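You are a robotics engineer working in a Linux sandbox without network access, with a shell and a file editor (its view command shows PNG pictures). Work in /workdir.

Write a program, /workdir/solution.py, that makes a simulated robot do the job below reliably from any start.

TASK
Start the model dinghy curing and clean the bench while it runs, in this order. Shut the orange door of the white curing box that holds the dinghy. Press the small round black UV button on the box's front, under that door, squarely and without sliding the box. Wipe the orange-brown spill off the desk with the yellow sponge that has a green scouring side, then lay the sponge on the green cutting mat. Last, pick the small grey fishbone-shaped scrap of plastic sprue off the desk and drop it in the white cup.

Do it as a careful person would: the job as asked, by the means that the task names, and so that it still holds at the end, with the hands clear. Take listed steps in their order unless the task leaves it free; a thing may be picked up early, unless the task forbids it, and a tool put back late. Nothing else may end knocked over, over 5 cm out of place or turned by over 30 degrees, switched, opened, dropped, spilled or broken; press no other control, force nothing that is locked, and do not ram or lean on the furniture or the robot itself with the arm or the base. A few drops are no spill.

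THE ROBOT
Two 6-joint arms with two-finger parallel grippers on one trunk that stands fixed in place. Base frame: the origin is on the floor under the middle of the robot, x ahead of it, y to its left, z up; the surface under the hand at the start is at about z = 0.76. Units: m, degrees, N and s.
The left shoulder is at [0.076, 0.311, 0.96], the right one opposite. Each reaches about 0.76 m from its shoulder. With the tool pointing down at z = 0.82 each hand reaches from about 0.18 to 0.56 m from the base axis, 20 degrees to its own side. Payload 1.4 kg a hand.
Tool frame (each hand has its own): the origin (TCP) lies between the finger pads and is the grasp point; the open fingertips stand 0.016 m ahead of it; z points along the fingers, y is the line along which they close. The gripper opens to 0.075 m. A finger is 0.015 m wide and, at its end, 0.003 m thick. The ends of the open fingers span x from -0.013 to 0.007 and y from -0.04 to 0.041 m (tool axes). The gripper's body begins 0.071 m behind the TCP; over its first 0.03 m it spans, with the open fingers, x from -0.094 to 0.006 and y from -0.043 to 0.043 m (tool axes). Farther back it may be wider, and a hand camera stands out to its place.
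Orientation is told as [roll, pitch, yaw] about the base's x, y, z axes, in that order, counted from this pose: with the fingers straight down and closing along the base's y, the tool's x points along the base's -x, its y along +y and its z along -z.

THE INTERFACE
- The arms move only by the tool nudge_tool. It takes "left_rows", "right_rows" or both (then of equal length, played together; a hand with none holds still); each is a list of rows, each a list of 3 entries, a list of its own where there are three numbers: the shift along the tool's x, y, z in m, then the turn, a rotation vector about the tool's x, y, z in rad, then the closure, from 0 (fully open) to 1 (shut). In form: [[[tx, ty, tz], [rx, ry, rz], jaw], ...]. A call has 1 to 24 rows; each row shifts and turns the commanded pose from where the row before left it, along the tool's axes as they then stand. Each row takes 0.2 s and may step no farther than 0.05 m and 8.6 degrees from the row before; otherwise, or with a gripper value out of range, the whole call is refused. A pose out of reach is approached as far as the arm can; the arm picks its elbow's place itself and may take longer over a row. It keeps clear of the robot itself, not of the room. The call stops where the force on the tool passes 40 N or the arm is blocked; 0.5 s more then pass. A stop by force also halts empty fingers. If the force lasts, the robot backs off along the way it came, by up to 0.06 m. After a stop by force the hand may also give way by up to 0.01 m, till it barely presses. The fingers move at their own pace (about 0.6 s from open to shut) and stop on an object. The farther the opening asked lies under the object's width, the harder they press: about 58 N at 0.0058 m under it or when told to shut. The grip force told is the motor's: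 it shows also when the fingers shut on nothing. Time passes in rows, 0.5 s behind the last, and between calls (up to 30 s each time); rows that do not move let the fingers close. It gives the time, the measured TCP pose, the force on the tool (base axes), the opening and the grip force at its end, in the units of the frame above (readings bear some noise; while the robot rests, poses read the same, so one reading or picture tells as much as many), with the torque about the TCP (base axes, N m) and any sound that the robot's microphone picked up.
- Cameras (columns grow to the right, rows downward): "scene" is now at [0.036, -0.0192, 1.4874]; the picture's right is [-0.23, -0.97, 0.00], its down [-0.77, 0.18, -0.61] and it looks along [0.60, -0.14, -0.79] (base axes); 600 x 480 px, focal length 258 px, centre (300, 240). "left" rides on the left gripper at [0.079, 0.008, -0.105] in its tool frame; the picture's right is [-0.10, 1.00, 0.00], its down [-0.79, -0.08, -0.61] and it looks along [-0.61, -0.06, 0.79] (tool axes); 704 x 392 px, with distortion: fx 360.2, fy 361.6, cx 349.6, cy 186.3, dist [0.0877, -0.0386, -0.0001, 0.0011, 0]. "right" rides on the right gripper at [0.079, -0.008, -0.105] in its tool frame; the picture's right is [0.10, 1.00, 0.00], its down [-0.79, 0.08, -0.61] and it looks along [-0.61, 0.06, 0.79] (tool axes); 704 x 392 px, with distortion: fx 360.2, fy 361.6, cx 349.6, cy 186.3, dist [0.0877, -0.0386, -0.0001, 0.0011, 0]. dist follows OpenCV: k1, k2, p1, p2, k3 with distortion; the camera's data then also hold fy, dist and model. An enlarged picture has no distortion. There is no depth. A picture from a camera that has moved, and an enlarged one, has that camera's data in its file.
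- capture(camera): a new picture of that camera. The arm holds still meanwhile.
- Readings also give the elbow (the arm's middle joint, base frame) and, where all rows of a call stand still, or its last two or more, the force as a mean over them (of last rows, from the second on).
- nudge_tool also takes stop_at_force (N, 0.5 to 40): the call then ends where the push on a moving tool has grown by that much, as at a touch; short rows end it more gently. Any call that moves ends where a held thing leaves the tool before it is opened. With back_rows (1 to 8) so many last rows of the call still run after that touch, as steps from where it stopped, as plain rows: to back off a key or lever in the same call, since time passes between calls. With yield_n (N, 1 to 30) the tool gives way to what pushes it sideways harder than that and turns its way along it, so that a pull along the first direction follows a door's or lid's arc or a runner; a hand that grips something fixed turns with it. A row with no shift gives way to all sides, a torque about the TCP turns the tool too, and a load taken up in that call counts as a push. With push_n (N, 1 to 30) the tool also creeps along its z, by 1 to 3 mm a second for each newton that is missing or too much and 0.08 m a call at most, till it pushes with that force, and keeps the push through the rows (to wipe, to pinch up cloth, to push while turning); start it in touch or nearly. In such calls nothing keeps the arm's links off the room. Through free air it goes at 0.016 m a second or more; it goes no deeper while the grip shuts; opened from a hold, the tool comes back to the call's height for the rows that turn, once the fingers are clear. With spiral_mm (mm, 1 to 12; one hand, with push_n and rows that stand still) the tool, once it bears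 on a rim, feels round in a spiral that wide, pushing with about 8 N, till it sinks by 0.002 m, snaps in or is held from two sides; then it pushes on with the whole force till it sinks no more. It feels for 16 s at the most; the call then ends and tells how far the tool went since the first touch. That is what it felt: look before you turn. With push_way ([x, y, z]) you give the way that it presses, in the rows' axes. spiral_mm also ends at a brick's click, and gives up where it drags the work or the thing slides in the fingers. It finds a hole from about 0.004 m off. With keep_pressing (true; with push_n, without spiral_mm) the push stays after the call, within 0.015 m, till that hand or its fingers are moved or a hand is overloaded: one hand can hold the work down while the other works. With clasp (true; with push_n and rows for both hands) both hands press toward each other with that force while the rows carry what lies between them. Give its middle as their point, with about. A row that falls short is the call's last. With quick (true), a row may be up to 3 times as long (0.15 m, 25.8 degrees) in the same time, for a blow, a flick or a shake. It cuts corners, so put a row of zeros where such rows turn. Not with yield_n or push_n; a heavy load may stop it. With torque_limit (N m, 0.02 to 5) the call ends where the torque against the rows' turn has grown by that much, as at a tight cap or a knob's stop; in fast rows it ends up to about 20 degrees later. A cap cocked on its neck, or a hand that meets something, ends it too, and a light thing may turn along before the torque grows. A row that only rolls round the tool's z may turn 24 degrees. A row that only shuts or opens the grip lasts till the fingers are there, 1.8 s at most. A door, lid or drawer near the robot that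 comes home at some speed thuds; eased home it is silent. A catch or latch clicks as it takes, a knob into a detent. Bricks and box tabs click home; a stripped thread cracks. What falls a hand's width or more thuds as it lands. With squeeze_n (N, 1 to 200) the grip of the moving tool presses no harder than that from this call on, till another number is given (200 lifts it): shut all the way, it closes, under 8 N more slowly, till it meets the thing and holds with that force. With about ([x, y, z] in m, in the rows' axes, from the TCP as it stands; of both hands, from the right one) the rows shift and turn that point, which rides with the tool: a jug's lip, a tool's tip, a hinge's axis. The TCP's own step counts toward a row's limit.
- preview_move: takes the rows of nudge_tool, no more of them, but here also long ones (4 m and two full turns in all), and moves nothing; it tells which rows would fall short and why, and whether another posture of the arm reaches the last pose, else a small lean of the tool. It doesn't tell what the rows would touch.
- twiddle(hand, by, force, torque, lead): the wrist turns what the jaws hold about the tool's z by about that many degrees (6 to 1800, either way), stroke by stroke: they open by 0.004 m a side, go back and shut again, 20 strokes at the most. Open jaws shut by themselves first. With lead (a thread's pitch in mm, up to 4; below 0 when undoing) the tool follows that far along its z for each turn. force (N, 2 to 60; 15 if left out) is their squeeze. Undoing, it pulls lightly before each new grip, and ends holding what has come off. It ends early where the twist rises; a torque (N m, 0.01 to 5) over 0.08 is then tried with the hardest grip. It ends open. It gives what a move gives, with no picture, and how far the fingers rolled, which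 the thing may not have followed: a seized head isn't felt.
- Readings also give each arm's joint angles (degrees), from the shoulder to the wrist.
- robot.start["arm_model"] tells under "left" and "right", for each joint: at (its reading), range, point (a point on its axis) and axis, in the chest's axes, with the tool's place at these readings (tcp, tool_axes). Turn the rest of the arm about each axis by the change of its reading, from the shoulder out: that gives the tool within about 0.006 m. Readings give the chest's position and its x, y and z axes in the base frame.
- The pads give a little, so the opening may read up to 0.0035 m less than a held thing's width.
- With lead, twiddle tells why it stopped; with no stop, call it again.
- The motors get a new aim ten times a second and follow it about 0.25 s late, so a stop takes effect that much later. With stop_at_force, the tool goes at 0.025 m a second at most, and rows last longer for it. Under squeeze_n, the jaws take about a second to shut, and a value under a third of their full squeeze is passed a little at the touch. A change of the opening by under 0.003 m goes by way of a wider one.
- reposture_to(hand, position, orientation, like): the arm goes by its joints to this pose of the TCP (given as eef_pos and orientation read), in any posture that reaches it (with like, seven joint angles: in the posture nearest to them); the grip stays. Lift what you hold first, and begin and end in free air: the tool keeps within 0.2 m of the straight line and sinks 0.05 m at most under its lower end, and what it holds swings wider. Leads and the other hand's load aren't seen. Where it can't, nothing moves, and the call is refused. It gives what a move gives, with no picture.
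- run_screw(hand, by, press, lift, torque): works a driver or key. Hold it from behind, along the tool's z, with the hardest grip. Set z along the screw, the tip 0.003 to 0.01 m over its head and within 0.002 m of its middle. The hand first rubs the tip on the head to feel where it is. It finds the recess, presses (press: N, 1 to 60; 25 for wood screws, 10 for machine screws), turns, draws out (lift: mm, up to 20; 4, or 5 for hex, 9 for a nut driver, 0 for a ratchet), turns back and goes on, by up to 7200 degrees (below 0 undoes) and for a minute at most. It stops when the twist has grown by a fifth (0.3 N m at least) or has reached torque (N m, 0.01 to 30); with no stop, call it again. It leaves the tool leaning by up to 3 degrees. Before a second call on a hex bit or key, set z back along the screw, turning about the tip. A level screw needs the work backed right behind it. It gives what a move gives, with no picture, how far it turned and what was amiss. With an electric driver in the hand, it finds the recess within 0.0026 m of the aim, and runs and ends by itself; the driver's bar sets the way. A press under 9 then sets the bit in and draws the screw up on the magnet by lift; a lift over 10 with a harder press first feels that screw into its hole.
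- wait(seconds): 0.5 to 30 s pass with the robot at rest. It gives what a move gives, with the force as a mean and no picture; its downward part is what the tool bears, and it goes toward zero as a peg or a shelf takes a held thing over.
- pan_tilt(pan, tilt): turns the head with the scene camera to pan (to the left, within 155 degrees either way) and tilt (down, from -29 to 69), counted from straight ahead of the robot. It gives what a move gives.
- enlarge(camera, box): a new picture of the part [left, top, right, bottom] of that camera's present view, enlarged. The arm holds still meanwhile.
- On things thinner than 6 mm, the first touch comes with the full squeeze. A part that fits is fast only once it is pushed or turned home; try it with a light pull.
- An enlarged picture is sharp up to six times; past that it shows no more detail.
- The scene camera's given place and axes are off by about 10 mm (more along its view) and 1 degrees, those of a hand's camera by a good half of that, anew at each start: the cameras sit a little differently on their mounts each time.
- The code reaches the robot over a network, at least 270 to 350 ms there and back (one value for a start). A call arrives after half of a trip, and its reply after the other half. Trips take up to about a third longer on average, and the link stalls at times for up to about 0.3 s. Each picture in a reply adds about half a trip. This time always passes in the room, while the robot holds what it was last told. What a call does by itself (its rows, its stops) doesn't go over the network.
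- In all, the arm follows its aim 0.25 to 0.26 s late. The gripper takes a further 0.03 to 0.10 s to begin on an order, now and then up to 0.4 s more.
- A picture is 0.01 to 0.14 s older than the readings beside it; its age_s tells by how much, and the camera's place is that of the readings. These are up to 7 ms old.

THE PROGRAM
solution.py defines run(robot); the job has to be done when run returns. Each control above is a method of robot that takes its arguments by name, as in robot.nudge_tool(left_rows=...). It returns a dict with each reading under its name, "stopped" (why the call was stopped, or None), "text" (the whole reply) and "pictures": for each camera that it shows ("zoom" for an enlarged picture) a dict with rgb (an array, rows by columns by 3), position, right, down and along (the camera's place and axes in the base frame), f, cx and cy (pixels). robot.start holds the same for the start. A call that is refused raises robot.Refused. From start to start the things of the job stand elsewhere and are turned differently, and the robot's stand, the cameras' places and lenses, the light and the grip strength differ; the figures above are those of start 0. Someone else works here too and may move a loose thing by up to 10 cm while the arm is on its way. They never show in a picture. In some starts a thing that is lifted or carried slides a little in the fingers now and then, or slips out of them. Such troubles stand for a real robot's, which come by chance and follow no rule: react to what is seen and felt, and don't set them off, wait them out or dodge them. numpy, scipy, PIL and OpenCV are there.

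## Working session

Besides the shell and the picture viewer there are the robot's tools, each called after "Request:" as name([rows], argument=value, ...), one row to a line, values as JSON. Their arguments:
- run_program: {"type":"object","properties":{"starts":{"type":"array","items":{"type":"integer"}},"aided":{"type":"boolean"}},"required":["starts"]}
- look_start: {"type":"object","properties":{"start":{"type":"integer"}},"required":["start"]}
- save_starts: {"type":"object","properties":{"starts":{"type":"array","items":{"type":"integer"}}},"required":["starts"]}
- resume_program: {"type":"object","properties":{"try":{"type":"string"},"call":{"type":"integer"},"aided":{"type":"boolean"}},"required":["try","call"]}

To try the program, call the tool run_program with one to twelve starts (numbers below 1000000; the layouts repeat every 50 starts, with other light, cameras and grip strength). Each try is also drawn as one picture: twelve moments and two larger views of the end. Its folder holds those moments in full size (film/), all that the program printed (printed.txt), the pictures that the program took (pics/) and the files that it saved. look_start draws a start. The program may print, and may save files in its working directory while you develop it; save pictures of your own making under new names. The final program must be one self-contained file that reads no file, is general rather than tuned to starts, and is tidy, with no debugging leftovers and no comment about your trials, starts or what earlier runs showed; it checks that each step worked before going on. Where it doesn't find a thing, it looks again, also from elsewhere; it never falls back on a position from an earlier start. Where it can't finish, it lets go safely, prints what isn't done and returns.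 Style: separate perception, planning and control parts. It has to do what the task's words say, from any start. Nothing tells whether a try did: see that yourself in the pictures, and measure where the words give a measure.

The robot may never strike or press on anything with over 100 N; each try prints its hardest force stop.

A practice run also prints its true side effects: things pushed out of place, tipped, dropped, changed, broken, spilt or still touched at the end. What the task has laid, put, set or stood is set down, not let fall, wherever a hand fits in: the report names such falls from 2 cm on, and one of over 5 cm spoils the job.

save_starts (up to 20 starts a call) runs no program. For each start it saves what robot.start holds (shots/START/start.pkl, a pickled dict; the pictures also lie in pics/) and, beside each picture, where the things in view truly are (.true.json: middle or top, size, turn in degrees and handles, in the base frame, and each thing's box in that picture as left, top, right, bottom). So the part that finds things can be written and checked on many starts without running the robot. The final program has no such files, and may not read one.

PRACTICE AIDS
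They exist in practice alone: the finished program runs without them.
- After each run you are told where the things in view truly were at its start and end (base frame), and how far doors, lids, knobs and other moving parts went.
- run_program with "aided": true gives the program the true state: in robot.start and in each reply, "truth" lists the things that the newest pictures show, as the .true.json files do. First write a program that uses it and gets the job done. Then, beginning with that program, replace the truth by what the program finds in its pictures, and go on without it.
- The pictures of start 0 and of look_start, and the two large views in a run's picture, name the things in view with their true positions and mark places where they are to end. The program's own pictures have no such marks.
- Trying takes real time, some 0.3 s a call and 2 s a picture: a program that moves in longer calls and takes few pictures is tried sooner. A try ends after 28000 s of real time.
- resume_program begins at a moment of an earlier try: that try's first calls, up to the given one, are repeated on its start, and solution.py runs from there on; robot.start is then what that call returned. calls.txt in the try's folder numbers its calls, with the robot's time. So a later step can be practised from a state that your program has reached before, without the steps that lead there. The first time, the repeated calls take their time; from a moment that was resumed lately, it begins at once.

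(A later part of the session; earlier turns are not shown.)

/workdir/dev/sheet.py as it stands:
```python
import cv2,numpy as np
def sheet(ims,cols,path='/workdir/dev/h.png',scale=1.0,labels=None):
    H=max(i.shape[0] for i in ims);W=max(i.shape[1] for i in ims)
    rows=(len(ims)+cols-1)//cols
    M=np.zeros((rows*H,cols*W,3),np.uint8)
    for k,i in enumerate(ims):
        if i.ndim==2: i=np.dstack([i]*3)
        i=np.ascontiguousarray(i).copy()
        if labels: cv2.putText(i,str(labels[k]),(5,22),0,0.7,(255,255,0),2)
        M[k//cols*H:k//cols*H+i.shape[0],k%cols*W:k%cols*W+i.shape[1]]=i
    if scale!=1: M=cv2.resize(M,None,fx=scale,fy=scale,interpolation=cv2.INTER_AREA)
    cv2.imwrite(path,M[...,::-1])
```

```bash
cd /workdir; cat src/c_plan.py
```

```text
# =============================================================================
# Planning
# =============================================================================

class Arm:
    """Kinematics of one arm. Joints: swing, shoulder, elbow, wrist pitch, wrist yaw, roll."""

    LOW = np.array([-140.0, -88.0, 2.0, -88.0, -88.0, -118.0])
    HIGH = np.array([140.0, 118.0, 175.0, 88.0, 88.0, 118.0])
    SHOULDER_OUT, UPPER, WRIST = 0.02, 0.264, 0.074
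    FORE, FORE_BEND = np.hypot(0.245, 0.06), np.arctan2(0.06, 0.245)
    WRIST_TO_TOOL = np.array([0.044, 0.0, 0.1663])

    def __init__(self, side, offsets=np.zeros(6), shift=np.zeros(3)):
        """offsets and shift are what the true joints and base differ by from those read."""
        self.side, self.offsets, self.shift = side, offsets, shift
        self.base = np.array([0.06, 0.3 * side, 0.96]) + shift

    def links(self, joints):
        """Tool poses, and the places of elbow, wrist pitch motor and wrist yaw motor."""
        swing, shoulder, elbow, pitch, yaw, roll = np.radians(np.atleast_2d(joints) + self.offsets).T
        out = np.stack([np.cos(swing), np.sin(swing), 0 * swing], -1)

        def along(angle):
            return out * np.sin(angle)[:, None] + UP * np.cos(angle)[:, None]

        lean = shoulder + elbow + pitch - np.pi
        at_elbow = self.base + self.SHOULDER_OUT * out + self.UPPER * along(shoulder)
        at_pitch = at_elbow + self.FORE * along(shoulder + elbow - self.FORE_BEND)
        at_wrist = at_pitch - self.WRIST * along(lean)
        turn = (Rotation.from_euler("z", swing[:, None])
                * Rotation.from_euler("YXZ", np.c_[lean, yaw, roll])).as_matrix() @ TOOL_DOWN
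        tool = rigid(turn, at_wrist + turn @ self.WRIST_TO_TOOL)
        return tool, at_elbow, at_pitch, at_wrist + 0.055 * along(lean + np.pi / 2)

    def pose(self, joints):
        poses = self.links(joints)[0]
        return poses[0] if np.ndim(joints) == 1 else poses

    def joints(self, poses):
        """Joint angles for tool poses; not-a-number where a pose is too far away."""
        stack = np.reshape(poses, (-1, 4, 4))
        wrist = stack[:, :3, 3] - stack[:, :3, :3] @ self.WRIST_TO_TOOL - self.base
        swing = np.arctan2(wrist[:, 1], wrist[:, 0])
        local = Rotation.from_euler("z", -swing[:, None]).as_matrix() @ stack[:, :3, :3] @ TOOL_DOWN
        lean = np.arctan2(local[:, 0, 2], local[:, 2, 2])
        yaw = -np.arcsin(np.clip(local[:, 1, 2], -1, 1))
        roll = np.arctan2(local[:, 1, 0], local[:, 1, 1])
        out = np.hypot(wrist[:, 0], wrist[:, 1]) - self.SHOULDER_OUT + self.WRIST * np.sin(lean)
        up = wrist[:, 2] + self.WRIST * np.cos(lean)
        span = np.hypot(out, up)
        with np.errstate(invalid="ignore"):
            shoulder = np.arctan2(out, up) - np.arccos(
                (self.UPPER ** 2 + span ** 2 - self.FORE ** 2) / (2 * self.UPPER * span))
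        elbow = np.arctan2(out - self.UPPER * np.sin(shoulder), up - self.UPPER * np.cos(shoulder))
        elbow = (elbow + self.FORE_BEND - shoulder) % (2 * np.pi)
        joints = np.degrees(np.c_[swing, shoulder, elbow, lean - shoulder - elbow + np.pi, yaw, roll])
        joints -= self.offsets
        return joints[0] if np.ndim(poses) == 2 else joints

    def slack(self, joints):
        """Degrees left to the nearest joint limit or to a stretched elbow."""
        joints = np.atleast_2d(joints)
        room = np.minimum(joints - self.LOW, self.HIGH - joints).min(-1)
        return np.nan_to_num(np.minimum(room, (joints[:, 2] - 30.0) / 2), nan=-90.0)

    def heading_to(self, point):
        return np.degrees(np.arctan2(point[1] - self.base[1], point[0] - self.base[0]))

    def spheres(self, joints, opening, load=()):
        """Centres (posture, sphere, 3) and radii of spheres that cover hand, load and forearm."""
        tool, elbow, pitch_motor, yaw_motor = self.links(joints)
        hand = np.array(hand_spheres(opening) + list(load))
        centres = np.einsum("nij,sj->nsi", tool[:, :3, :3], hand[:, :3]) + tool[:, None, :3, 3]
        forearm = [elbow + part * (pitch_motor - elbow) for part in (0.25, 0.5, 0.75, 1.0)]
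        return (np.concatenate([centres, np.stack(forearm + [yaw_motor], 1)], 1),
                np.r_[hand[:, 3], [0.045] * 4, 0.04])


FINGER_SPHERES = 6


def hand_spheres(opening):
    """(x, y, z, radius) in the tool frame; the first FINGER_SPHERES are the fingers' ends."""
    finger = [(0.003, 0.002, 0.012, 0.004), (-0.002, 0.003, 0.0, 0.007), (-0.006, 0.005, -0.015, 0.010),
              (-0.010, 0.010, -0.032, 0.014), (-0.016, 0.014, -0.052, 0.018),
              (-0.045, 0.014, -0.066, 0.016), (-0.078, 0.014, -0.068, 0.016)]
    fingers = [(x, side * (opening / 2 + y), z, radius) for x, y, z, radius in finger for side in (-1, 1)]
    plate = [(x, y, -0.084, 0.017) for x in (-0.081, -0.044, -0.007) for y in (-0.031, 0.0, 0.031)]
    barrel = [(-0.044, 0.0, z, 0.034) for z in (-0.115, -0.145, -0.175, -0.205)]
    camera = [(0.005, 0.0, -0.12, 0.012), (0.03, 0.0, -0.118, 0.012), (0.055, 0.0, -0.116, 0.012),
              (0.087, 0.0, -0.115, 0.024)]
    return fingers + plate + barrel + camera


@dataclass
class Solid:
    """An obstacle: a cuboid between two corners of a frame, or an upright cylinder within them."""
    name: str
    frame: np.ndarray
    low: tuple
    high: tuple
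    round: bool = False

    def distance(self, points):
        low, high = np.array(self.low), np.array(self.high)
        local = (points - self.frame[:3, 3]) @ self.frame[:3, :3] - (low + high) / 2
        beyond = np.abs(local) - (high - low) / 2
        if self.round:
            beyond[..., 0] = beyond[..., 1] = np.hypot(local[..., 0], local[..., 1]) - high[0]
            beyond = beyond[..., 1:]
        return np.linalg.norm(np.maximum(beyond, 0), axis=-1) + np.minimum(beyond.max(-1), 0)


@dataclass
class Bench:
    """What is known of the things on the desk."""
    mat: np.ndarray = None
    box: np.ndarray = None
    door_angle: float = 0.0
    cup: np.ndarray = None
    sponge: np.ndarray = None
    sprue: np.ndarray = None
    spill: np.ndarray = field(default_factory=lambda: np.zeros((0, 3)))

    def solids(self, without=()):
        solids = [Solid("desk", on_desk(0, 0), (-1, -2, -1), (2, 2, 0))]
        if self.box is not None:
            door, (depth, width, height) = door_pose(self.box, self.door_angle), BOX_SIZE
            solids += [Solid("box", self.box, (0, -width / 2, 0), (depth, width / 2, height)),
                       Solid("back row", self.box, (0.06, -2, 0), (1, 0, 0.12)),
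                       Solid("door", door, (-0.003, -DOOR_WIDTH, DOOR_BOTTOM), (0.003, 0, height)),
                       Solid("handle", door, (-0.034, -0.186, 0.08), (0, -0.172, 0.16))]
        if self.cup is not None:
            solids.append(cup_solid(self.cup))
        if self.sponge is not None:
            solids.append(Solid("sponge", self.sponge, SPONGE_SIZE * [-0.5, -0.5, 0], SPONGE_SIZE * [0.5, 0.5, 1]))
        return [solid for solid in solids if solid.name not in without]


def cup_solid(cup):
    return Solid("cup", cup, (-CUP_RADIUS, -CUP_RADIUS, 0), (CUP_RADIUS, CUP_RADIUS, CUP_HEIGHT), round=True)


def clearance(arm, joints, solids, opening, load=(), touching=()):
    """Least gap to the solids for each posture. The fingers' ends may meet those named in touching."""
    centres, radii = arm.spheres(np.nan_to_num(joints), opening, load)
    least = np.full(len(centres), 1.0)
    for solid in solids:
        gaps = solid.distance(centres) - radii
        least = np.minimum(least, gaps[:, FINGER_SPHERES if solid.name in touching else 0:].min(1))
    return np.where(arm.slack(joints) > 1.0, least, -1.0)


def joint_line(start, end, step=3.0):
    count = max(int(np.ceil(np.abs(end - start).max() / step)), 1)
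    return start + np.arange(1, count + 1)[:, None] / count * (end - start)


def plan_transit(arm, start, goal, solids, opening, load=(), wanted=0.035):
    """Joint path to a goal pose through free air, by way of raised or drawn-back poses if need be."""
    def detours(joints):
        pose = arm.pose(joints)
        back = -direction(arm.heading_to(pose[:3, 3]))
        found = arm.joints(np.array([shifted(pose, rise * UP + retreat * back)
                                     for rise in (0.0, 0.05, 0.1, 0.16) for retreat in (0.0, 0.07, 0.15)]))
        return [joints] + list(found[1:][arm.slack(found[1:]) > 2.0])

    end = arm.joints(goal)
    if arm.slack(end)[0] < 1.0:
        raise Trouble("a pose is out of reach")
    at_ends = clearance(arm, np.array([start, end]), solids, opening, load)
    best, best_lack = None, np.inf
    routes = [np.array([start, first, last, end]) for first in detours(start) for last in detours(end)]
    for route in sorted(routes, key=lambda stops: np.abs(np.diff(stops, axis=0)).sum()):
        path = np.vstack([joint_line(a, b) for a, b in zip(route, route[1:]) if np.abs(a - b).max() > 1e-6]
                         or [end])
        tips = arm.pose(path)[:, :3, 3]
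        needed = np.minimum.reduce([np.full(len(path), wanted),
                                    at_ends[0] + 0.2 * np.linalg.norm(tips - arm.pose(start)[:3, 3], axis=1),
                                    at_ends[1] + 0.2 * np.linalg.norm(tips - goal[:3, 3], axis=1)])
        lack = (needed - clearance(arm, path, solids, opening, load)).max()
        if lack < best_lack:
            best, best_lack = path, lack
        if lack < 0.003:
            break
    if best_lack > 0.02:
        raise Trouble("no free way for the arm")
    return best


def rest_pose(arm):
    """Beside the robot, out of the head camera's view of the work."""
    return tool_pose(np.array([0.2, 0.5 * arm.side, 1.0]), 40.0 * arm.side, 0.0)


def mat_view_pose(arm, mat, turn):
    """High over the desk, with the mat just beyond the fingertips in the hand camera's picture."""
    middle = mat[:3, 3]
    poses = np.array([tool_pose(middle, arm.heading_to(middle) + turn, tilt, tool_point=(-0.155, 0.0, 0.29))
                      for tilt in (5.0, 12.0, 19.0, 26.0)])
    return poses[np.argmax(np.minimum(arm.slack(arm.joints(poses)), 8.0))]




def room(arm, ways, solids, opening, load=(), touching=()):
    """For each way (a row of poses), the least room to spare: gap to the solids, or reach in hand."""
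    joints = arm.joints(ways.reshape(-1, 4, 4))
    spare = np.minimum(clearance(arm, joints, solids, opening, load, touching), 0.002 * arm.slack(joints))
    return spare.reshape(ways.shape[:-2]).min(-1)


def drawn_back(pose, distance, aside=0.0):
    """The pose moved back along its fingers, and aside toward its camera."""
    return pose @ rigid(np.eye(3), [aside, 0.0, -distance])


def approach(grasp):
    """Poses to look from, first from farther and then from near by, and the grasp itself."""
    return np.stack([drawn_back(grasp, 0.07, 0.015), drawn_back(grasp, 0.04, 0.004), grasp], -3)


def options(*axes):
    return grid(*axes).reshape(-1, len(axes)).T


# ---- Door and button ----------------------------------------------------------

def door_push_pose(box, angle):
    """Shut fingertips on the outer face of the door, between hinge and handle."""
    point = apply(door_pose(box, angle), [-0.004, -0.13, 0.14])
    return tool_pose(point, yaw_of(box) - 10.0 - 0.3 * angle, 55.0, tool_point=FINGERTIP)


def door_way(box, start, end, step):
    count = int(np.ceil(abs(start - end) / step)) + 1
    return np.array([door_push_pose(box, angle) for angle in np.linspace(start, end, max(count, 2))])


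def press_pose(box, roll, gap):
    """Shut fingertips that far in front of the button, the fingers as level as the desk allows."""
    return tool_pose(apply(box, BUTTON - [gap, 0.0, 0.0]), yaw_of(box), 68.0, roll, tool_point=FINGERTIP)


def press_way(box, roll):
    return np.array([shifted(press_pose(box, roll, gap), rise * UP)
                     for gap, rise in ((0.06, 0.02), (0.045, 0.0), (0.025, 0.0), (0.0, 0.0))])


def plan_press(arm, bench):
    """The roll of the hand that leaves most room for the press, and that room."""
    solids = bench.solids(without=("box", "door", "handle", "desk"))
    spare = {roll: room(arm, press_way(bench.box, roll), solids, 0.0) for roll in (90.0, -90.0)}
    roll = max(spare, key=lambda roll: min(spare[roll], 0.02))
    return roll, spare[roll]


# ---- The cup ------------------------------------------------------------------

CUP_GRIP_HEIGHT, CUP_LIFT = 0.047, 0.008


def cup_gap(centres, radii, places):
    """Gap between spheres and a cup at each of the places."""
    return (cup_solid(np.eye(4)).distance(centres.reshape(-1, 3) - places[:, None]).reshape(len(places), -1, len(radii))
            - radii).min((1, 2))


def cup_gap_to_start(arm, bench, places):
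    """Room that a cup at each of the places leaves for shutting the door and pressing the button."""
    edge = np.array([apply(door_pose(bench.box, angle), [0.0, -reach, DOOR_BOTTOM])
                     for angle in np.arange(0.0, bench.door_angle + 3.0, 3.0)
                     for reach in np.linspace(0.02, DOOR_WIDTH, 10)])
    presses = [cup_gap(*arm.spheres(arm.joints(press_way(bench.box, roll)), 0.0), places) for roll in (90.0, -90.0)]
    return np.minimum(cup_gap(edge, np.array([0.003]), places), np.max(presses, axis=0))


def flat_gap(bench, points):
    """Distance along the desk from points to the flat things: mat, sprue and spill."""
    mat = Solid("mat", bench.mat, MAT_SIZE * [-0.5, -0.5, 0], MAT_SIZE * [0.5, 0.5, 1])
    gaps = [mat.distance(points)]
    if bench.sprue is not None:
        gaps.append(np.linalg.norm(points - bench.sprue[:3, 3], axis=-1) - SPRUE_LENGTH / 2)
    if len(bench.spill):
        gaps.append(np.linalg.norm(points[..., None, :] - bench.spill[::4], axis=-1).min(-1))
    return np.min(gaps, axis=0)


def free_cup_places(bench):
    """Places on bare desk between the robot, the mat and the box where the cup may stand for a while."""
    places = spots(bench.cup[:3, 3], 0.24, 0.015).reshape(-1, 3)
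    nearest = bench.mat[0, 3] - MAT_SIZE[0] / 2 + 0.02
    inside = ((places[:, 0] > nearest) & (places[:, 0] < bench.box[0, 3]) & (places[:, 1] < bench.box[1, 3] + 0.06)
              & (flat_gap(bench, places) > CUP_RADIUS + 0.005))
    gaps = [solid.distance(places + 0.03 * UP) for solid in bench.solids(without=("desk", "cup"))]
    return places[inside & (np.min(gaps, axis=0) > CUP_RADIUS + 0.03)]


def track_costs(bench, places):
    """What speaks against carrying the cup low and straight to each place: distance, and things in the way."""
    start = bench.cup[:3, 3]
    tracks = start + np.linspace(0.0, 1.0, 13)[:, None] * (places - start)[:, None]
    gaps = np.min([solid.distance(tracks + height * UP) for height in (0.02, 0.06)
                   for solid in bench.solids(without=("desk", "cup"))], axis=0) - CUP_RADIUS
    from_ends = np.linalg.norm(tracks[:, :, None] - tracks[:, None, [0, -1]], axis=-1)
    needed = np.minimum(0.012, (gaps[:, None, [0, -1]] - 0.001 + 0.15 * from_ends).min(-1))
    over_flat = np.clip(CUP_FOOT_RADIUS - flat_gap(bench, tracks), 0.0, 0.005)
    return 0.04 * np.linalg.norm(places - start, axis=1) + (2 * np.maximum(needed - gaps, 0.0) + over_flat).max(1)


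def carried(pose, pivot, shift, turn):
    """The pose after what it holds has been shifted, and turned about the upright through pivot."""
    return on_desk(*(pivot + shift)[:2], turn) @ np.linalg.inv(on_desk(*pivot[:2])) @ pose


def plan_cup_move(arms, bench, places, turns):
    """The arm, the grasp, and the place and turn for the cup, chosen from those given."""
    start, solids, costs = bench.cup[:3, 3], bench.solids(without=("cup",)), track_costs(bench, places)
    headings, tilts = options(np.arange(0.0, 360.0, 10.0), [0.0, 12.0, 24.0, 34.0, 43.0, 50.0, 55.0])
    grasps = tool_pose(start + CUP_GRIP_HEIGHT * UP, headings, tilts)
    best, best_merit = None, -0.012
    for arm in arms:
        picking = np.minimum(room(arm, approach(grasps), solids, FULL_OPENING), 0.018) - 2e-5 * tilts
        chosen = np.argsort(-picking)[:30]
        for index, turn in itertools.product(np.argsort(costs), turns):
            cost = costs[index] + 5e-5 * abs(turn) * (len(turns) > 1) + 0.003 * (arm is not arms[0])
            if picking.max() - cost <= best_merit:
                continue
            stages = [carried(grasps[chosen], start, part * (places[index] - start), part * turn)
                      for part in (0.25, 0.5, 0.75, 1.0)]
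            ways = np.concatenate([np.stack(stages[:-1], 1), approach(stages[-1])], 1)
            spare = np.minimum(picking[chosen], room(arm, ways, solids, FULL_OPENING))
            if spare.max() > 0.002 and spare.max() - cost > best_merit:
                best, best_merit = (arm, grasps[chosen[np.argmax(spare)]], places[index], turn), spare.max() - cost
    if best is None:
        raise Trouble("there is no room to move the cup")
    return best


# ---- The sponge ---------------------------------------------------------------

SPONGE_GRIP_HEIGHT = 0.026


def sponge_load(held):
    return [(*apply(held, [x, y, 0.018]), 0.02) for x in (-0.03, 0.0, 0.03) for y in (-0.015, 0.015)]


def wipe_strokes(spill, yaw):
    """Sponge poses, to and fro broadside, that pass over all of the spill."""
    frame = on_desk(0.0, 0.0, yaw)
    local = apply(np.linalg.inv(frame), spill)[:, :2]
    low, high = local.min(0), local.max(0)
    middle = (low + high) / 2
    spread = np.maximum((high - low) / 2 - [0.022, 0.008], [0.004, 0.022])
    corners = [(-1, -1), (-1, 1), (1, 1), (1, -1), (0, -1), (0, 1)]
    return np.array([frame @ on_desk(*(middle + corner * spread), z=0.0) for corner in corners])


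def plan_wipe(arm, bench, held):
    """The strokes that leave most room to the arm and to the things nearby, and that room."""
    strokes = np.array([wipe_strokes(bench.spill, yaw) for yaw in np.arange(0.0, 360.0, 15.0)])
    tools = strokes @ np.linalg.inv(held)
    solids = bench.solids(without=("sponge", "desk"))
    spare = room(arm, np.concatenate([tools, shifted(tools[:, ::5], 0.04 * UP)], 1), solids, 0.06, sponge_load(held))
    merit = np.minimum(spare, 0.025)
    if bench.sprue is not None:
        local = np.abs((np.linalg.inv(strokes) @ bench.sprue)[..., :2, 3]) - SPONGE_SIZE[:2] / 2
        merit += 0.2 * np.minimum(np.linalg.norm(np.maximum(local, 0.0), axis=-1).min(1), 0.045)
    best = np.argmax(merit - 1e-5 * np.abs(np.nan_to_num(arm.joints(tools[:, 0])[:, 5])))
    return strokes[best], spare[best]


def plan_laying(arm, bench, held):
    """The sponge's pose well inside the mat that leaves the arm most room, and that room."""
    xs, ys, yaws = options(np.linspace(-0.04, 0.04, 3), np.linspace(-0.08, 0.08, 5), np.arange(0.0, 360.0, 20.0))
    poses = bench.mat @ rigid(rotation("z", yaws[:, None]), np.c_[xs, ys, 0 * xs + MAT_SIZE[2]])
    tools = poses @ np.linalg.inv(held)
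    ways = np.stack([tools, shifted(tools, 0.04 * UP), drawn_back(tools, 0.06)], 1)
    spare = room(arm, ways, bench.solids(without=("sponge", "desk")), FULL_OPENING, sponge_load(held))
    best = np.argmax(np.minimum(spare, 0.02) - 0.05 * np.hypot(xs, ys)
                     - 1e-5 * np.abs(np.nan_to_num(arm.joints(tools)[:, 5])))
    return poses[best], spare[best]


def plan_low_carry(arm, bench, held, start, end):
    """Tool poses that take the sponge level from start to end, as low and direct as there is room for."""
    solids, pivot, shift = bench.solids(without=("sponge", "desk")), start[:3, 3], end[:3, 3] - start[:3, 3]
    turn = (yaw_of(end) - yaw_of(start) + 180.0) % 360.0 - 180.0
    parts = np.linspace(0.0, 1.0, 17)
    bulges = np.sin(np.pi * parts)[:, None] * np.cross(UP, shift) / max(np.linalg.norm(shift), 1e-6)
    best, best_merit = None, -np.inf
    for height, bulge, whole_turn in itertools.product((0.016, 0.04, 0.08), (0.0, 0.04, -0.04, 0.08, -0.08),
                                                       (turn, turn - 360.0 * np.sign(turn))):
        way = np.array([shifted(carried(start, pivot, part * shift + bulge * aside, part * whole_turn), height * UP)
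                        for part, aside in zip(parts, bulges)]) @ np.linalg.inv(held)
        spare = room(arm, way, solids, 0.06, sponge_load(held))
        merit = min(spare, 0.015) - 0.08 * height - 0.02 * abs(bulge) - 1e-6 * abs(whole_turn)
        if spare > 0.0 and merit > best_merit:
            best, best_merit = way, merit
    if best is None:
        raise Trouble("there is no way to carry the sponge")
    return best


def plan_sponge_grasp(arms, bench):
    """An arm and a grasp across the sponge with which it can also wipe and reach the mat."""
    best, best_merit = None, -np.inf
    for arm, end, tilt in itertools.product(arms, (0.0, 180.0), (0.0, 12.0, 22.0, 30.0, 38.0, 45.0)):
        grasp = bench.sponge @ tool_pose(SPONGE_GRIP_HEIGHT * UP, end, tilt)
        held = np.linalg.inv(grasp) @ bench.sponge
        spare = room(arm, approach(grasp), bench.solids(without=("sponge",)), FULL_OPENING, touching=("desk",))
        if spare > 0.002:
            spare = min(spare, plan_wipe(arm, bench, held)[1], plan_laying(arm, bench, held)[1], 0.016)
        merit = spare - 1e-4 * tilt - 0.002 * (arm is not arms[0])
        if spare > 0.002 and merit > best_merit:
            best, best_merit = (arm, grasp), merit
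    if best is None:
        raise Trouble("there is no room to take the sponge")
    return best


# ---- The sprue ----------------------------------------------------------------

SPRUE_GRIP, SPRUE_OPENING = np.array([0.0105, 0.0, 0.0]), 0.036


def sprue_load(held):
    return [(*apply(held, [x, 0.0, 0.002]), 0.013) for x in (-0.02, 0.0, 0.02)]


def drop_ways(cup, held, headings, tilts):
    """Tool poses that slide the held sprue end first into the cup's mouth."""
    mouth = cup[:3, 3] + CUP_HEIGHT * UP
    low_end = np.sign(held[0, 0])
    poses = [tool_pose(mouth + rise * UP, headings, tilts, tool_point=apply(held, [low_end * along, 0.0, 0.002]))
             for rise, along in ((0.03, 0.03), (0.008, 0.03), (0.0, 0.005))]
    return np.stack(poses, -3)


def plan_drop(arm, bench, held):
    """The way into the cup, with the sprue hanging as steeply as there is room for, and that room."""
    headings, tilts = options(arm.heading_to(bench.cup[:3, 3]) + np.arange(-60.0, 61.0, 10.0), np.arange(45.0, 81.0, 5.0))
    ways = drop_ways(bench.cup, held, headings, tilts)
    steepness = np.degrees(np.arcsin(np.abs((ways[:, 0] @ held)[:, 2, 0])))
    spare = room(arm, ways, bench.solids(without=("cup",)), SPRUE_OPENING)
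    spare = np.where(steepness > 44.0, np.minimum(spare, 0.02), -1.0)
    best = np.argmax(spare + 4e-4 * np.minimum(steepness, 62.0) - 2e-5 * np.abs(headings - np.median(headings)))
    return ways[best], spare[best]


def cup_view_pose(way):
    """Short of the cup and low, turned as for the drop: from here the hand's camera sees the cup."""
    level = way[-1][:3, 2] * [1, 1, 0]
    return shifted(way[-1], 0.025 * UP - 0.08 * level / np.linalg.norm(level))


def plan_sprue_grasp(arm, bench):
    """Grasp on the spine between two ribs, with the longer part toward the hand's camera."""
    ends, tilts = options([0.0, 180.0], [0.0, 8.0, 16.0, 24.0])
    grasps = np.array([bench.sprue @ on_desk(0, 0, end, z=0.0) @ tool_pose(SPRUE_GRIP, 0.0, tilt, tool_point=FINGERTIP)
                       for end, tilt in zip(ends, tilts)])
    spare = room(arm, approach(grasps), bench.solids(), SPRUE_OPENING, touching=("desk",))
    best = np.argmax(np.minimum(spare, 0.018) - 3e-4 * tilts)
    return grasps[best], spare[best]
```

```bash
cd /workdir; cat src/d_ctrl.py src/e_job.py; echo ------; cat dev/harness.py dev/e7.py dev/build.sh dev/show.py
```

```text
# =============================================================================
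# Control
# =============================================================================

class Head:
    """Aims the head camera and takes its pictures."""

    def __init__(self, robot):
        self.robot, self.correction, self.frame = robot, np.eye(4), None

    def _view(self, reply, key):
        picture = reply["pictures"][key]
        return View(picture, camera_pose(picture) @ self.correction)

    def turn(self, pan, tilt):
        self.robot.pan_tilt(pan=pan, tilt=tilt)
        self.frame = self._view(self.robot.capture(camera="scene"), "scene")

    def correct(self, correction):
        self.correction = self.correction @ correction
        self.frame = self.frame.seen_from(self.frame.pose @ correction)

    def close_up(self, point, radius):
        """An enlarged picture that shows about that far to both sides of the point."""
        size = np.array(self.frame.rgb.shape[1::-1])
        depth = (point - self.frame.pose[:3, 3]) @ self.frame.pose[:3, 2]
        half = np.array([5, 4]) * np.clip(round(self.frame.focal[0] * radius / depth / 5), 10, 40)
        middle = np.clip(self.frame.project(point), half, size - half).astype(int)
        box = np.r_[middle - half, middle + half].tolist()
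        return self._view(self.robot.enlarge(camera="scene", box=box), "zoom")


class Hand:
    """Moves one arm. Poses given to it and told by it are true ones, as far as it is calibrated."""

    MAX_ROWS = 24

    def __init__(self, robot, name):
        self.robot, self.name = robot, name
        self.nominal = self.arm = Arm(1 if name == "left" else -1)
        self.reply, self.jaw, self.sounds = robot.start, 0.0, []
        self.mount = self.told_mount = np.linalg.inv(self.read_pose) @ camera_pose(robot.start["pictures"][name])
        self._take_aim_from_reading()

    @property
    def read_pose(self):
        return rigid(rotation("xyz", self.reply[self.name + "_orientation"]) @ TOOL_DOWN,
                     self.reply[self.name + "_eef_pos"])

    @property
    def joints(self):
        return self.nominal.joints(self.read_pose)

    @property
    def pose(self):
        return self.arm.pose(self.joints)

    @property
    def opening(self):
        return self.reply[self.name + "_finger_gap"]

    @property
    def goal(self):
        """The pose that the hand was last sent to."""
        return self.arm.pose(self.aim)

    def _take_aim_from_reading(self):
        self.aim = self.joints
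        self.command = self.aim.copy()

    def _send(self, rows, **options):
        self.reply = self.robot.nudge_tool(**{self.name + "_rows": rows}, **options)
        self.sounds = [line for line in self.reply["text"].splitlines() if line.startswith("heard")]
        return not self.reply["stopped"] and "out of reach" not in self.reply["text"]

    def _command(self, path, **options):
        """Command joint postures, one row each. False if the robot ended a call early."""
        poses = self.nominal.pose(np.vstack([self.command, path]))
        poses = np.concatenate([poses[:1]] + [between(a, b, 0.048, 8.4) for a, b in zip(poses, poses[1:])])
        steps = np.linalg.inv(poses[:-1]) @ poses[1:]
        turns = Rotation.from_matrix(steps[:, :3, :3]).as_rotvec()
        rows = [[shift.tolist(), turn.tolist(), self.jaw] for shift, turn in zip(steps[:, :3, 3], turns)]
        for first in range(0, len(rows), self.MAX_ROWS):
            if not self._send(rows[first:first + self.MAX_ROWS], **options):
                self._take_aim_from_reading()
                return False
        self.command = path[-1].copy()
        return True

    def look(self):
        picture = self.robot.capture(camera=self.name)["pictures"][self.name]
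        return View(picture, self.pose @ self.mount)

    def follow(self, path, keep_trim=False, **options):
        """Run along joint postures. The trim that settle() found is kept or faded out."""
        if self.arm.slack(path).min() < 0.0:
            raise Trouble("a pose is out of reach")
        fade = np.ones(len(path)) if keep_trim else np.linspace(1, 0, len(path) + 1)[1:]
        commands = path + fade[:, None] * (self.command - self.aim)
        self.aim = path[-1].copy()
        return self._command(np.clip(commands, Arm.LOW + 0.5, Arm.HIGH - 0.5), **options)

    def line(self, *poses, step=0.02, **options):
        """Go straight from pose to pose, by step a row."""
        corners = [self.goal, *poses]
        way = np.concatenate([between(a, b, step, 6.0) for a, b in zip(corners, corners[1:])])
        return self.follow(self.arm.joints(way), **options)

    def travel(self, pose, solids, load=()):
        """Go to a pose through free air."""
        opening = max(self.opening, FULL_OPENING * (1 - self.jaw))
        path = plan_transit(self.arm, self.aim, pose, solids, opening, load)
        if not self.follow(np.vstack([path[1:-1:2], path[-1]])):
            raise Trouble("the %s arm was stopped on its way" % self.name)

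    def settle(self, tolerance=0.002, tries=3):
        """Trim the command until the soft joints have brought the tool to its goal."""
        for _ in range(tries):
            if np.linalg.norm(self.pose[:3, 3] - self.goal[:3, 3]) < tolerance:
                return
            trim = np.clip(self.command - self.joints, -4.0, 4.0)
            self._command(np.clip(self.aim + trim, Arm.LOW + 0.5, Arm.HIGH - 0.5)[None])

    def open_to(self, opening):
        self.jaw = float(np.clip(1 - opening / FULL_OPENING, 0, 1))
        self._send([[[0, 0, 0], [0, 0, 0], self.jaw]] * 2)

    def grip(self, force):
        """Shut the fingers with that force and tell how far apart they stay."""
        self.jaw = 1.0
        self._send([[[0, 0, 0], [0, 0, 0], self.jaw]] * 4, squeeze_n=force)
        return self.opening


# =============================================================================
# The job
# =============================================================================

HEAD_DIRECTIONS = ((3.0, 55.0), (25.0, 50.0), (-20.0, 50.0), (3.0, 42.0))
FINDERS = {"cup": find_cup, "sponge": find_sponge, "sprue": find_sprue}


class Job:
    def __init__(self, robot):
        self.head, self.bench = Head(robot), Bench()
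        self.left, self.right = Hand(robot, "left"), Hand(robot, "right")
        self.cup_home, self.cup_turn = None, 0.0

    @property
    def arms(self):
        return [self.left.arm, self.right.arm]

    def hand_of(self, arm):
        return self.left if arm.side > 0 else self.right

    # ---- Looking ----------------------------------------------------------------

    def park(self):
        for hand in (self.left, self.right):
            if apart(hand.goal, rest_pose(hand.arm)) > 0.05:
                hand.travel(rest_pose(hand.arm), self.bench.solids())

    def box_view(self):
        return self.head.close_up(apply(self.bench.box, [-0.03, 0.0, 0.1]), 0.17)

    def map_fixtures(self):
        """Find the mat, calibrate the head camera on it, and find the box and its door."""
        bench, head = self.bench, self.head
        self.park()
        for pan, tilt in HEAD_DIRECTIONS:
            head.turn(pan, tilt)
            try:
                mat = rough_mat(head.frame)
                correction, bench.mat = calibrate_head(head.close_up(mat[:3, 3], 0.21), mat)
            except Trouble:
                continue
            head.correct(correction)
            bench.box = find_box(head.frame, [0.6, 0.0], 0.45)
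            if bench.box is not None:
                view = self.box_view()
                bench.box = find_box(view, bench.box[:3, 3], 0.03)
            if bench.box is not None:
                bench.door_angle = find_door_angle(view, bench.box)
                if bench.door_angle is not None:
                    return
        raise Trouble("the mat, the box or its door was not found")

    def find(self, *names):
        """Bring the loose things' poses up to date with the head camera. Tells which it did not see."""
        bench, missing = self.bench, list(names)
        between_both = (bench.mat[:3, 3] + bench.box[:3, 3]) / 2
        for middle in (between_both - [0.13, -0.08, 0], between_both - [0.08, 0.17, 0], bench.box[:3, 3] - [0.25, -0.1, 0]):
            view = self.head.close_up(middle, 0.3)
            for name in list(missing):
                pose = FINDERS[name](view, middle, 0.36)
                if pose is not None:
                    setattr(bench, name, pose)
                    missing.remove(name)
            if not missing:
                break
        return missing

    def desk_points(self):
        """A grid over the desk in front of the box, beside the mat."""
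        mat, box = self.bench.mat[:3, 3], self.bench.box[:3, 3]
        return grid(np.arange(0.17, box[0] - 0.02, 0.003), np.arange(mat[1] + MAT_SIZE[1] / 2, box[1] + 0.2, 0.003),
                    [DESK_Z])[:, :, 0]

    def find_spill(self):
        points = self.desk_points()
        self.bench.spill = find_spill(self.head.close_up(points.mean((0, 1)), 0.3), points)

    def calibrate(self, hand):
        """Find the hand camera's true place by the fingertips, then the arm's true shape by the mat."""
        views, joints = [], []
        hand.open_to(FULL_OPENING)
        for turn in (-20.0, 20.0, 0.0, -35.0, 35.0):
            hand.travel(mat_view_pose(hand.arm, self.bench.mat, turn), self.bench.solids())
            views.append(hand.look())
            joints.append(hand.joints)
            mount = calibrate_mount(views, hand.told_mount, hand.opening) if len(views) > 1 else None
            if mount is not None:
                arm = calibrate_arm(hand.arm.side, list(zip(joints, map(mat_outline, views))), mount, self.bench.mat)
                if arm is not None:
                    hand.arm, hand.mount = arm, mount
                    return self.park()
        raise Trouble("the %s arm could not be calibrated" % hand.name)

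    def home_in(self, hand, name, grasp, opening):
        """Bring the open hand close over a grasp, going by its own camera. Tells where the thing appears."""
        seen = expected = getattr(self.bench, name)
        grip = np.linalg.inv(expected) @ grasp
        hand.open_to(opening)
        hand.travel(approach(grasp)[0], self.bench.solids())
        for reach in (0.035, 0.015, 0.015, 0.015):
            before, seen = seen, FINDERS[name](hand.look(), seen[:3, 3], reach, near=True)
            if seen is None:
                raise Trouble("the %s is not where it was" % name)
            turn = (yaw_of(seen) - yaw_of(expected) + 90.0) % 180.0 - 90.0
            if abs(turn) > 20.0 or apart(seen, expected) > 0.035:
                raise Trouble("the %s has been moved" % name)
            seen = on_desk(seen[0, 3], seen[1, 3], yaw_of(expected) + turn, seen[2, 3])
            if reach < 0.02 and apart(seen, before) < 0.003:
                break
            hand.line(approach(seen @ grip)[1], step=0.012)
            hand.settle()
        return seen, seen @ grip

    # ---- Steps ------------------------------------------------------------------

    def move_cup(self, places, turns):
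        bench = self.bench
        arm, grasp, place, turn = plan_cup_move(self.arms, bench, places, turns)
        hand, shift = self.hand_of(arm), place - bench.cup[:3, 3]
        seen, grasp = self.home_in(hand, "cup", grasp, FULL_OPENING)
        hand.line(grasp, step=0.01)
        hand.settle()
        if not 0.044 < hand.grip(8.0) < 0.062:
            raise Trouble("the cup was missed")
        way = [carried(grasp, seen[:3, 3], part * shift, part * turn) for part in np.linspace(0.0, 1.0, 5)]
        if not hand.line(*[shifted(pose, CUP_LIFT * UP) for pose in way], step=0.008):
            raise Trouble("the cup was lost on the way")
        hand.settle()
        hand.line(shifted(way[-1], -0.002 * UP), step=0.003)
        hand.settle()
        hand.open_to(FULL_OPENING)
        bench.cup, self.cup_turn = on_desk(*place[:2]), self.cup_turn + turn
        hand.line(shifted(drawn_back(way[-1], 0.07), 0.01 * UP), step=0.012)
        self.park()

    def make_room(self):
        """Stand the cup aside if the door would hit it or it bars the way to the button."""
        bench, arm = self.bench, self.left.arm
        if cup_gap_to_start(arm, bench, bench.cup[None, :3, 3])[0] < 0.012:
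            if self.cup_home is None:
                self.cup_home = bench.cup
            places = free_cup_places(bench)
            self.move_cup(places[cup_gap_to_start(arm, bench, places) > 0.025], (0.0, -30.0, 30.0, -60.0, 60.0))

    def shut_door(self):
        bench, hand, aimed = self.bench, self.left, 9.0
        way = door_way(bench.box, bench.door_angle + 14.0, aimed, 4.0)
        hand.open_to(0.0)
        hand.travel(drawn_back(way[0], 0.02), bench.solids())
        hand.line(*way, step=0.01)
        for _ in range(5):
            angle = find_door_angle(self.box_view(), bench.box)
            if angle is None or angle < 0.7:
                break
            aimed -= angle
            hand.line(door_push_pose(bench.box, aimed), step=0.003)
        bench.door_angle = 0.0
        hand.line(shifted(drawn_back(hand.goal, 0.06), 0.01 * UP), step=0.015)

    def press_button(self):
        bench, hand = self.bench, self.left
        roll, spare = plan_press(hand.arm, bench)
        way = press_way(bench.box, roll)
        hand.open_to(0.0)
        hand.travel(way[0], bench.solids())
        hand.line(way[1], step=0.01)
        hand.settle()
        seen = bench.box
        for gap in (0.028, 0.007):
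            seen = find_button(hand.look(), seen)
            if seen is None:
                raise Trouble("the button is not to be seen")
            hand.line(press_pose(seen, roll, gap), step=0.008, keep_trim=True)
            hand.settle(0.0015)
        for gap in np.arange(0.0045, -0.01, -0.0012):
            hand.line(press_pose(seen, roll, gap), keep_trim=True)
            if any("click" in sound for sound in hand.sounds):
                break
        hand.line(shifted(press_pose(seen, roll, 0.015), 0.006 * UP), shifted(press_pose(seen, roll, 0.06), 0.03 * UP),
                  step=0.012)
        self.park()

    def take_sponge(self):
        arm, grasp = plan_sponge_grasp(self.arms, self.bench)
        hand = self.hand_of(arm)
        seen, grasp = self.home_in(hand, "sponge", grasp, FULL_OPENING)
        hand.line(grasp, step=0.01)
        hand.settle()
        if not 0.03 < hand.grip(15.0) < 0.068:
            raise Trouble("the sponge was missed")
        return hand, np.linalg.inv(hand.pose) @ seen
------


# ---- dev harness
import pickle as _pk, re as _re
np.set_printoptions(precision=4,suppress=True,linewidth=200)
LOG=[]; TRUTH={}; VERB=[False]; NOW=[0.0]
class Spy:
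    def __init__(s,robot): s._r=robot; s.start=robot.start; s.Refused=robot.Refused; s.n=0; s._t(robot.start)
    def _t(s,r):
        for t in r.get('truth',[]) or []:
            if 'centre' in t: TRUTH[t['name']]=t
        NOW[0]=r.get('time_s',NOW[0])
    def __getattr__(s,k):
        f=getattr(s._r,k)
        def w(**a):
            r=f(**a); s._t(r); s.n+=1
            if k=='nudge_tool':
                extra=[l for l in r['text'].split('\n') if not l.startswith(('left_','right_','chest','head ','time_s')) and 'joints allow' not in l and l.strip()]
                if extra or r['stopped']: print('  [%d t%.1f]'%(s.n,NOW[0]),r['stopped'] or '',extra)
            return r
        return w
_send0=Hand._send
def _send(h,rows,**o):
    r=_send0(h,rows,**o)
    if VERB[0]: show(h,'   %d(%d)'%(h.robot.n,len(rows)))
    return r
Hand._send=_send
def show(h,tag=''):
    r=h.reply; n=h.name
    print(tag,n[0],'t%.1f'%r['time_s'],'pos',(h.pose[:3,3]*1e3).round(1),'err',((h.pose-h.goal)[:3,3]*1e3).round(1),'F',r[n+'_force'],'gap',h.opening,r[n+'_grasp_force'])
_init0=View.__init__
def _init(v,picture,pose): _init0(v,picture,pose); v.picture=picture
View.__init__=_init
def keep(view,tag,**k):
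    pic=dict(view.picture); pic['rgb']=cv2.imencode('.jpg',pic['rgb'],[1,96,cv2.IMWRITE_JPEG_SAMPLING_FACTOR,cv2.IMWRITE_JPEG_SAMPLING_FACTOR_444])[1]
    LOG.append(dict(tag=tag,pic=pic,pose=view.pose,T=dict(TRUTH),t=NOW[0],**k))
_best0=best_place; SC=[0]
def best_place(*a,**k):
    r=_best0(*a,**k); SC[0]=r[1]; return r
def _wrap(name):
    f=globals()[name]
    def w(view,*a,**k):
        SC[0]=np.nan; r=f(view,*a,**k); keep(view,name,args=a,kw=k,result=r)
        txt=r if not isinstance(r,np.ndarray) else ('%s %.0f'%((r[:3,3]*1e3).round(1),yaw_of(r)) if r.shape==(4,4) else len(r))
        print(' #%d t%.0f %s%s'%(len(LOG)-1,NOW[0],name[5:],'*' if k.get('near') else ''),txt,'%.2f'%SC[0] if SC[0]==SC[0] else '')
        return r
    globals()[name]=w
    if name[5:] in FINDERS: FINDERS[name[5:]]=w
for _n in [n for n in list(globals()) if n.startswith('find_') and n!='find_fingertips']: _wrap(_n)
def save(job=None):
    _pk.dump(LOG,open('log.pkl','wb'))
def run(robot):
    import traceback
    j=Job(Spy(robot)); b=j.bench
    try:
        j.map_fixtures(); j.find('cup','sponge','sprue'); j.find_spill()
        j.calibrate(j.right); j.calibrate(j.left)
        VERB[0]=True
        hand,held=j.take_sponge(); keep(hand.look(),'held')
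        here=hand.pose@held
        strokes,spare=plan_wipe(hand.arm,b,held); strokes=shifted(strokes,(here[2,3]-DESK_Z)*UP)
        way=plan_low_carry(hand.arm,b,held,here,strokes[0])
        hand.line(*way); hand.settle(); keep(hand.look(),'held')
        tools=strokes@np.linalg.inv(held)
        for dz in (0.006,0.003,0,-0.003,-0.006):
            hand.line(shifted(tools[0],dz*UP),keep_trim=True)
        for t in tools[1:]:
            hand.line(shifted(t,-0.006*UP),step=0.01,keep_trim=True); keep(hand.look(),'held'); keep(j.head.close_up(b.spill.mean(0),0.15),'wipe')
        end,spare=plan_laying(hand.arm,b,held)
        way=plan_low_carry(hand.arm,b,held,strokes[-1],end)
        hand.line(*way); hand.settle(); keep(hand.look(),'held')
        hand.line(end@np.linalg.inv(held),step=0.005); hand.settle(); hand.open_to(FULL_OPENING); hand.line(drawn_back(hand.goal,0.06)); b.sponge=end
        VERB[0]=False
        j.park(); keep(j.head.close_up(b.spill.mean(0),0.15),'wipe'); j.find('sponge')
    except Exception: traceback.print_exc(file=__import__('sys').stdout)
    save()
#!/bin/sh
cd /workdir
python3 - "$@" <<'P'
import sys
parts=[open(f'src/{p}.py').read().strip('\n') for p in ('a_head','b_percep','c_plan','d_ctrl','e_job')]
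s='\n\n\n'.join(parts)+'\n'
for a in sys.argv[1:]: s+=open(f'dev/{a}.py').read()
open('solution.py','w').write(s); compile(s,'s','exec')
P
import sys,pickle,cv2,glob; sys.path.insert(0,'/workdir/dev')
from sheet import sheet
def load(run):
    L=pickle.load(open(glob.glob(f'/workdir/runs/{run}*/log.pkl')[0],'rb'))
    for e in L:
        if e['pic']['rgb'].ndim<3: e['pic']['rgb']=cv2.imdecode(e['pic']['rgb'],1)
    return L
if __name__=='__main__':
    tags=sys.argv[2].split(','); cols=int(sys.argv[3]) if len(sys.argv)>3 else 3; sc=float(sys.argv[4]) if len(sys.argv)>4 else 1
    S=[(r,i,e) for r in sys.argv[1].split(',') for i,e in enumerate(load(r)) if e['tag'] in tags or str(i) in tags or (e.get('kw',{}).get('near') and e['tag'][5:]+'*' in tags)]
    sheet([e['pic']['rgb'] for r,i,e in S],cols,scale=sc,labels=[f"{r[-3:]} {i} {e['tag']}" for r,i,e in S])
```

```bash
cd /workdir; cat dev/lay.py dev/data.py dev/p13.py; cat runs/011_start67/printed.txt | head -70
```

```text
import json,numpy as np
def layouts(g):
    out={}
    on_desk=g['on_desk']
    for s in range(40):
        T={}
        for cam in ('left','right','scene'):
            import glob
            for f in glob.glob(f'/workdir/shots/{s}/pics/*{cam}*.true.json'):
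                j=json.load(open(f)); j=j if isinstance(j,list) else j.get('things',j)
                for t in j:
                    if 'centre' in t: T[t['name']]=t
        try:
            b=g['Bench'](); mc=T['work mat']['centre']; b.mat=on_desk(*mc[:2]); b.box=on_desk(mc[0]+.2,mc[1]+.4); b.door_angle=50.
            b.cup=on_desk(*T['mixing cup']['centre'][:2]); b.sprue=on_desk(*T['scrap sprue']['centre'][:2],T['scrap sprue']['yaw'])
            c=np.array(T['sponge']['corners'])[:,:2]; e=max([c[1]-c[0],c[2]-c[1]],key=np.linalg.norm); b.sponge=on_desk(*T['sponge']['centre'][:2],np.degrees(np.arctan2(e[1],e[0])))
            a=np.radians(np.arange(0,360,10)); b.spill=np.vstack([np.c_[mc[0]-.11+r*.04*np.cos(a),mc[1]+.36+r*.047*np.sin(a),0*a+.76] for r in (.3,.65,1)])
            out[s]=b
        except KeyError as e: print(s,'missing',e)
    return out
import pickle,glob,sys,numpy as np
sys.path.insert(0,'/workdir/dev')
from sheet import sheet
np.set_printoptions(precision=4,suppress=True,linewidth=200)
def logs(pat='0{09,10}'):
    out={}
    for p in (['009','010'] if pat=='0{09,10}' else pat):
        for d in sorted(glob.glob(f'/workdir/runs/{p}_start*/log.pkl')):
            out[int(d.split('start')[1].split('/')[0])]=pickle.load(open(d,'rb'))
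    return dict(sorted(out.items()))
def tag(L,t): return [e for e in L if e['tag']==t]
def lib(*parts):
    g={'__name__':'lib'}
    import types; m=types.ModuleType('lib'); sys.modules['lib']=m
    src=''.join(open(f'/workdir/src/{p}.py').read() for p in parts)
    open('/workdir/dev/_lib.py','w').write(src)
    exec(compile(src,'/workdir/dev/_lib.py','exec'),m.__dict__); return {k:v for k,v in m.__dict__.items() if not k.startswith('__')}
def truth(g,T,m=None):
    on_desk=g['on_desk']; G=np.eye(4) if m is None else m@np.linalg.inv(on_desk(*T['work mat']['centre'][:2]))
    c=np.array(T['sponge']['corners'])[:,:2]; ee=max([c[1]-c[0],c[2]-c[1]],key=np.linalg.norm); p=T['curing box door']['pivot']
    return dict(sponge=G@on_desk(*T['sponge']['centre'][:2],np.degrees(np.arctan2(ee[1],ee[0]))),sprue=G@on_desk(*T['scrap sprue']['centre'][:2],T['scrap sprue']['yaw']),
      cup=G@on_desk(*T['mixing cup']['centre'][:2]),box=G@on_desk(p[0]+.003,p[1]-.101))
def spy(g):
    f=g['best_place']; vals=[]
    def w(*a,**k):
        r=f(*a,**k); vals.append(r[1]); return r
    sys.modules['lib'].best_place=w; return vals
def diff(g,p,t):
    if p is None: return 'None'.ljust(22)
    return '%5.1f %5.1f %5.1f %4.0f'%(*((p-t)[:3,3]*1e3),(g['yaw_of'](p)-g['yaw_of'](t)+90)%180-90)
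import sys,time,copy; sys.path.insert(0,'/workdir/dev')
from data import *
from lay import layouts
g=lib('a_head','b_percep','c_plan'); globals().update(g)
B=layouts(g); L,R=Arm(1),Arm(-1)
for s,b in B.items():
    b.door_angle=0; t0=time.time()
    try:
        arm,gr,sp,tl=plan_sponge_grasp([L,R],b); held=np.linalg.inv(gr)@b.sponge
        st,_=plan_wipe(arm,b,held); local = np.abs((np.linalg.inv(st) @ b.sprue)[..., :2, 3]) - SPONGE_SIZE[:2] / 2
        print('%2d %s sp %2.0f t%2.0f sprue %3.0f %.1fs'%(s,'LR'[arm is R],sp*1e3,tl,np.linalg.norm(np.maximum(local,0),axis=1).min()*1e3,time.time()-t0),end=' | ' if s%4<3 else '\n')
    except Trouble as e: print(s,e)
 #0 t9 box [604. 220. 760.] 1 0.46
 #1 t9 box [605.  220.8 760. ] 1 0.85
 #2 t9 door_angle 50.0 
 #3 t9 cup [569.7 -35.1 760. ] 0 0.86
 #4 t9 sponge [258.4  46.5 760. ] -48 0.94
 #5 t9 sprue [236.7 271.5 760. ] -21 0.09
 #6 t9 spill 589 
   21(2) l t42.8 pos [ 200.   502.2 1001.6] err [-0.   2.2  1.6] F [2.7, 2.1, 2.0] gap 0.0749 0.2
   22(20) l t47.6 pos [249.3  57.4 861.4] err [ 1.  -0.2  5.4] F [0.3, 0.8, 1.8] gap 0.0749 0.0
 #7 t48 sponge* [254.8  52.5 761.7] -49 0.97
   24(3) l t49.6 pos [252.3  53.1 833.2] err [ 0.2 -2.4  5.5] F [-0.1, 0.5, 1.7] gap 0.0749 0.0
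   25(1) l t50.6 pos [252.5  55.2 826.2] err [ 0.4 -0.3 -1.5] F [0.3, -1.0, 0.8] gap 0.0749 0.1
 #8 t51 sponge* [254.1  54.1 761.6] -48 0.98
   27(5) l t53.0 pos [254.9  50.7 790.6] err [ 0.9 -3.4  3.1] F [0.5, 1.0, 1.7] gap 0.0749 0.0
   28(1) l t54.0 pos [253.4  54.1 787.5] err [-0.7 -0.  -0.1] F [0.4, -1.1, 0.0] gap 0.0749 0.1
   29(4) l t59.2 pos [252.9  54.6 787.6] err [-1.2  0.5  0. ] F [-0.3, 0.8, 2.4] gap 0.0374 9.1
   31(17) l t64.0 pos [260.9 179.2 802. ] err [-1.9  0.  -1.6] F [-1.2, 0.6, -0.4] gap 0.0325 9.6
   32(1) l t65.0 pos [261.9 179.3 802.7] err [-0.9  0.1 -0.9] F [1.2, -1.5, -1.3] gap 0.0325 9.3
   34(1) l t66.5 pos [266.3 176.5 798.6] err [ 3.5 -2.6  5.1] F [0.5, -1.0, 2.5] gap 0.0325 9.9
   35(1) l t67.5 pos [266.6 177.2 795.9] err [ 3.8 -2.   5.4] F [-0.5, -2.1, 2.6] gap 0.0327 9.4
   36(1) l t68.5 pos [266.6 177.  793.8] err [ 3.8 -2.1  6.2] F [-1.7, -0.1, 4.0] gap 0.0328 9.8
   37(1) l t69.5 pos [266.6 177.3 792. ] err [ 3.8 -1.9  7.4] F [-0.8, -0.3, 5.1] gap 0.0328 9.9
   38(1) l t70.5 pos [266.2 177.1 790. ] err [ 3.4 -2.   8.4] F [-2.6, 0.8, 7.3] gap 0.0332 10.5
   39(7) l t72.7 pos [307.3 206.4 788.8] err [-9.3 -3.8  7.2] F [-7.1, 1.6, 5.3] gap 0.0327 10.3
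   42(5) l t75.5 pos [327.5 181.1 790.4] err [-13.1  12.3   8.8] F [-5.4, 5.1, 4.3] gap 0.0327 10.1
   45(7) l t78.6 pos [299.1 147.1 788.7] err [12.3  9.4  7.1] F [4.7, 0.3, 3.3] gap 0.0327 10.4
   48(3) l t80.9 pos [296.3 152.1 789.6] err [21.5 -6.3  8. ] F [3.1, -3.2, 2.1] gap 0.0327 10.8
   51(7) l t84.0 pos [324.4 182.5 788.5] err [-4.2 -7.   7. ] F [-5.1, -1.0, 4.3] gap 0.0327 10.3
   54(24) l t90.6 pos [354.2  -8.7 806.4] err [-12.1  94.6   2.8] F [-5.1, 6.0, 0.1] gap 0.033 8.9
   55(10) l t93.4 pos [ 367.9 -102.3  806.4] err [1.7 1.1 2.9] F [-8.1, 9.7, -0.5] gap 0.033 9.2
   56(1) l t94.4 pos [ 367.1 -104.7  806.5] err [ 0.9 -1.3  2.9] F [-1.2, 0.6, 0.9] gap 0.033 9.7
   57(1) l t95.5 pos [ 364.8 -101.5  801.7] err [-1.4  1.8 -1.9] F [-8.5, 8.7, 1.0] gap 0.033 9.2
   58(1) l t96.6 pos [ 365.6 -103.2  802.8] err [-0.6  0.1 -0.8] F [-1.3, 1.6, 0.3] gap 0.033 9.0
   60(3) l t98.5 pos [ 367.4 -103.5  796. ] err [ 1.2 -0.1  7. ] F [-0.4, 0.6, 1.3] gap 0.033 9.0
   61(1) l t99.5 pos [ 367.5 -104.2  792.4] err [ 1.3 -0.8  3.4] F [1.4, -2.5, 2.3] gap 0.0324 9.4
   62(1) l t100.5 pos [ 366.2 -104.3  790.5] err [-0.  -1.   1.5] F [-7.5, 7.0, 2.5] gap 0.0324 9.5
   63(2) l t101.9 pos [ 363.9 -101.8  782.9] err [-2.3  1.5 -6.1] F [0.2, -0.5, 0.6] gap 0.075 0.1
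   64(3) l t103.3 pos [ 364.1 -100.6  839.6] err [-1.9  2.7 -9.4] F [4.8, -4.9, -1.6] gap 0.075 0.1
 #23 t110 sponge [ 385.6 -115.3  760. ] 60 0.79
```

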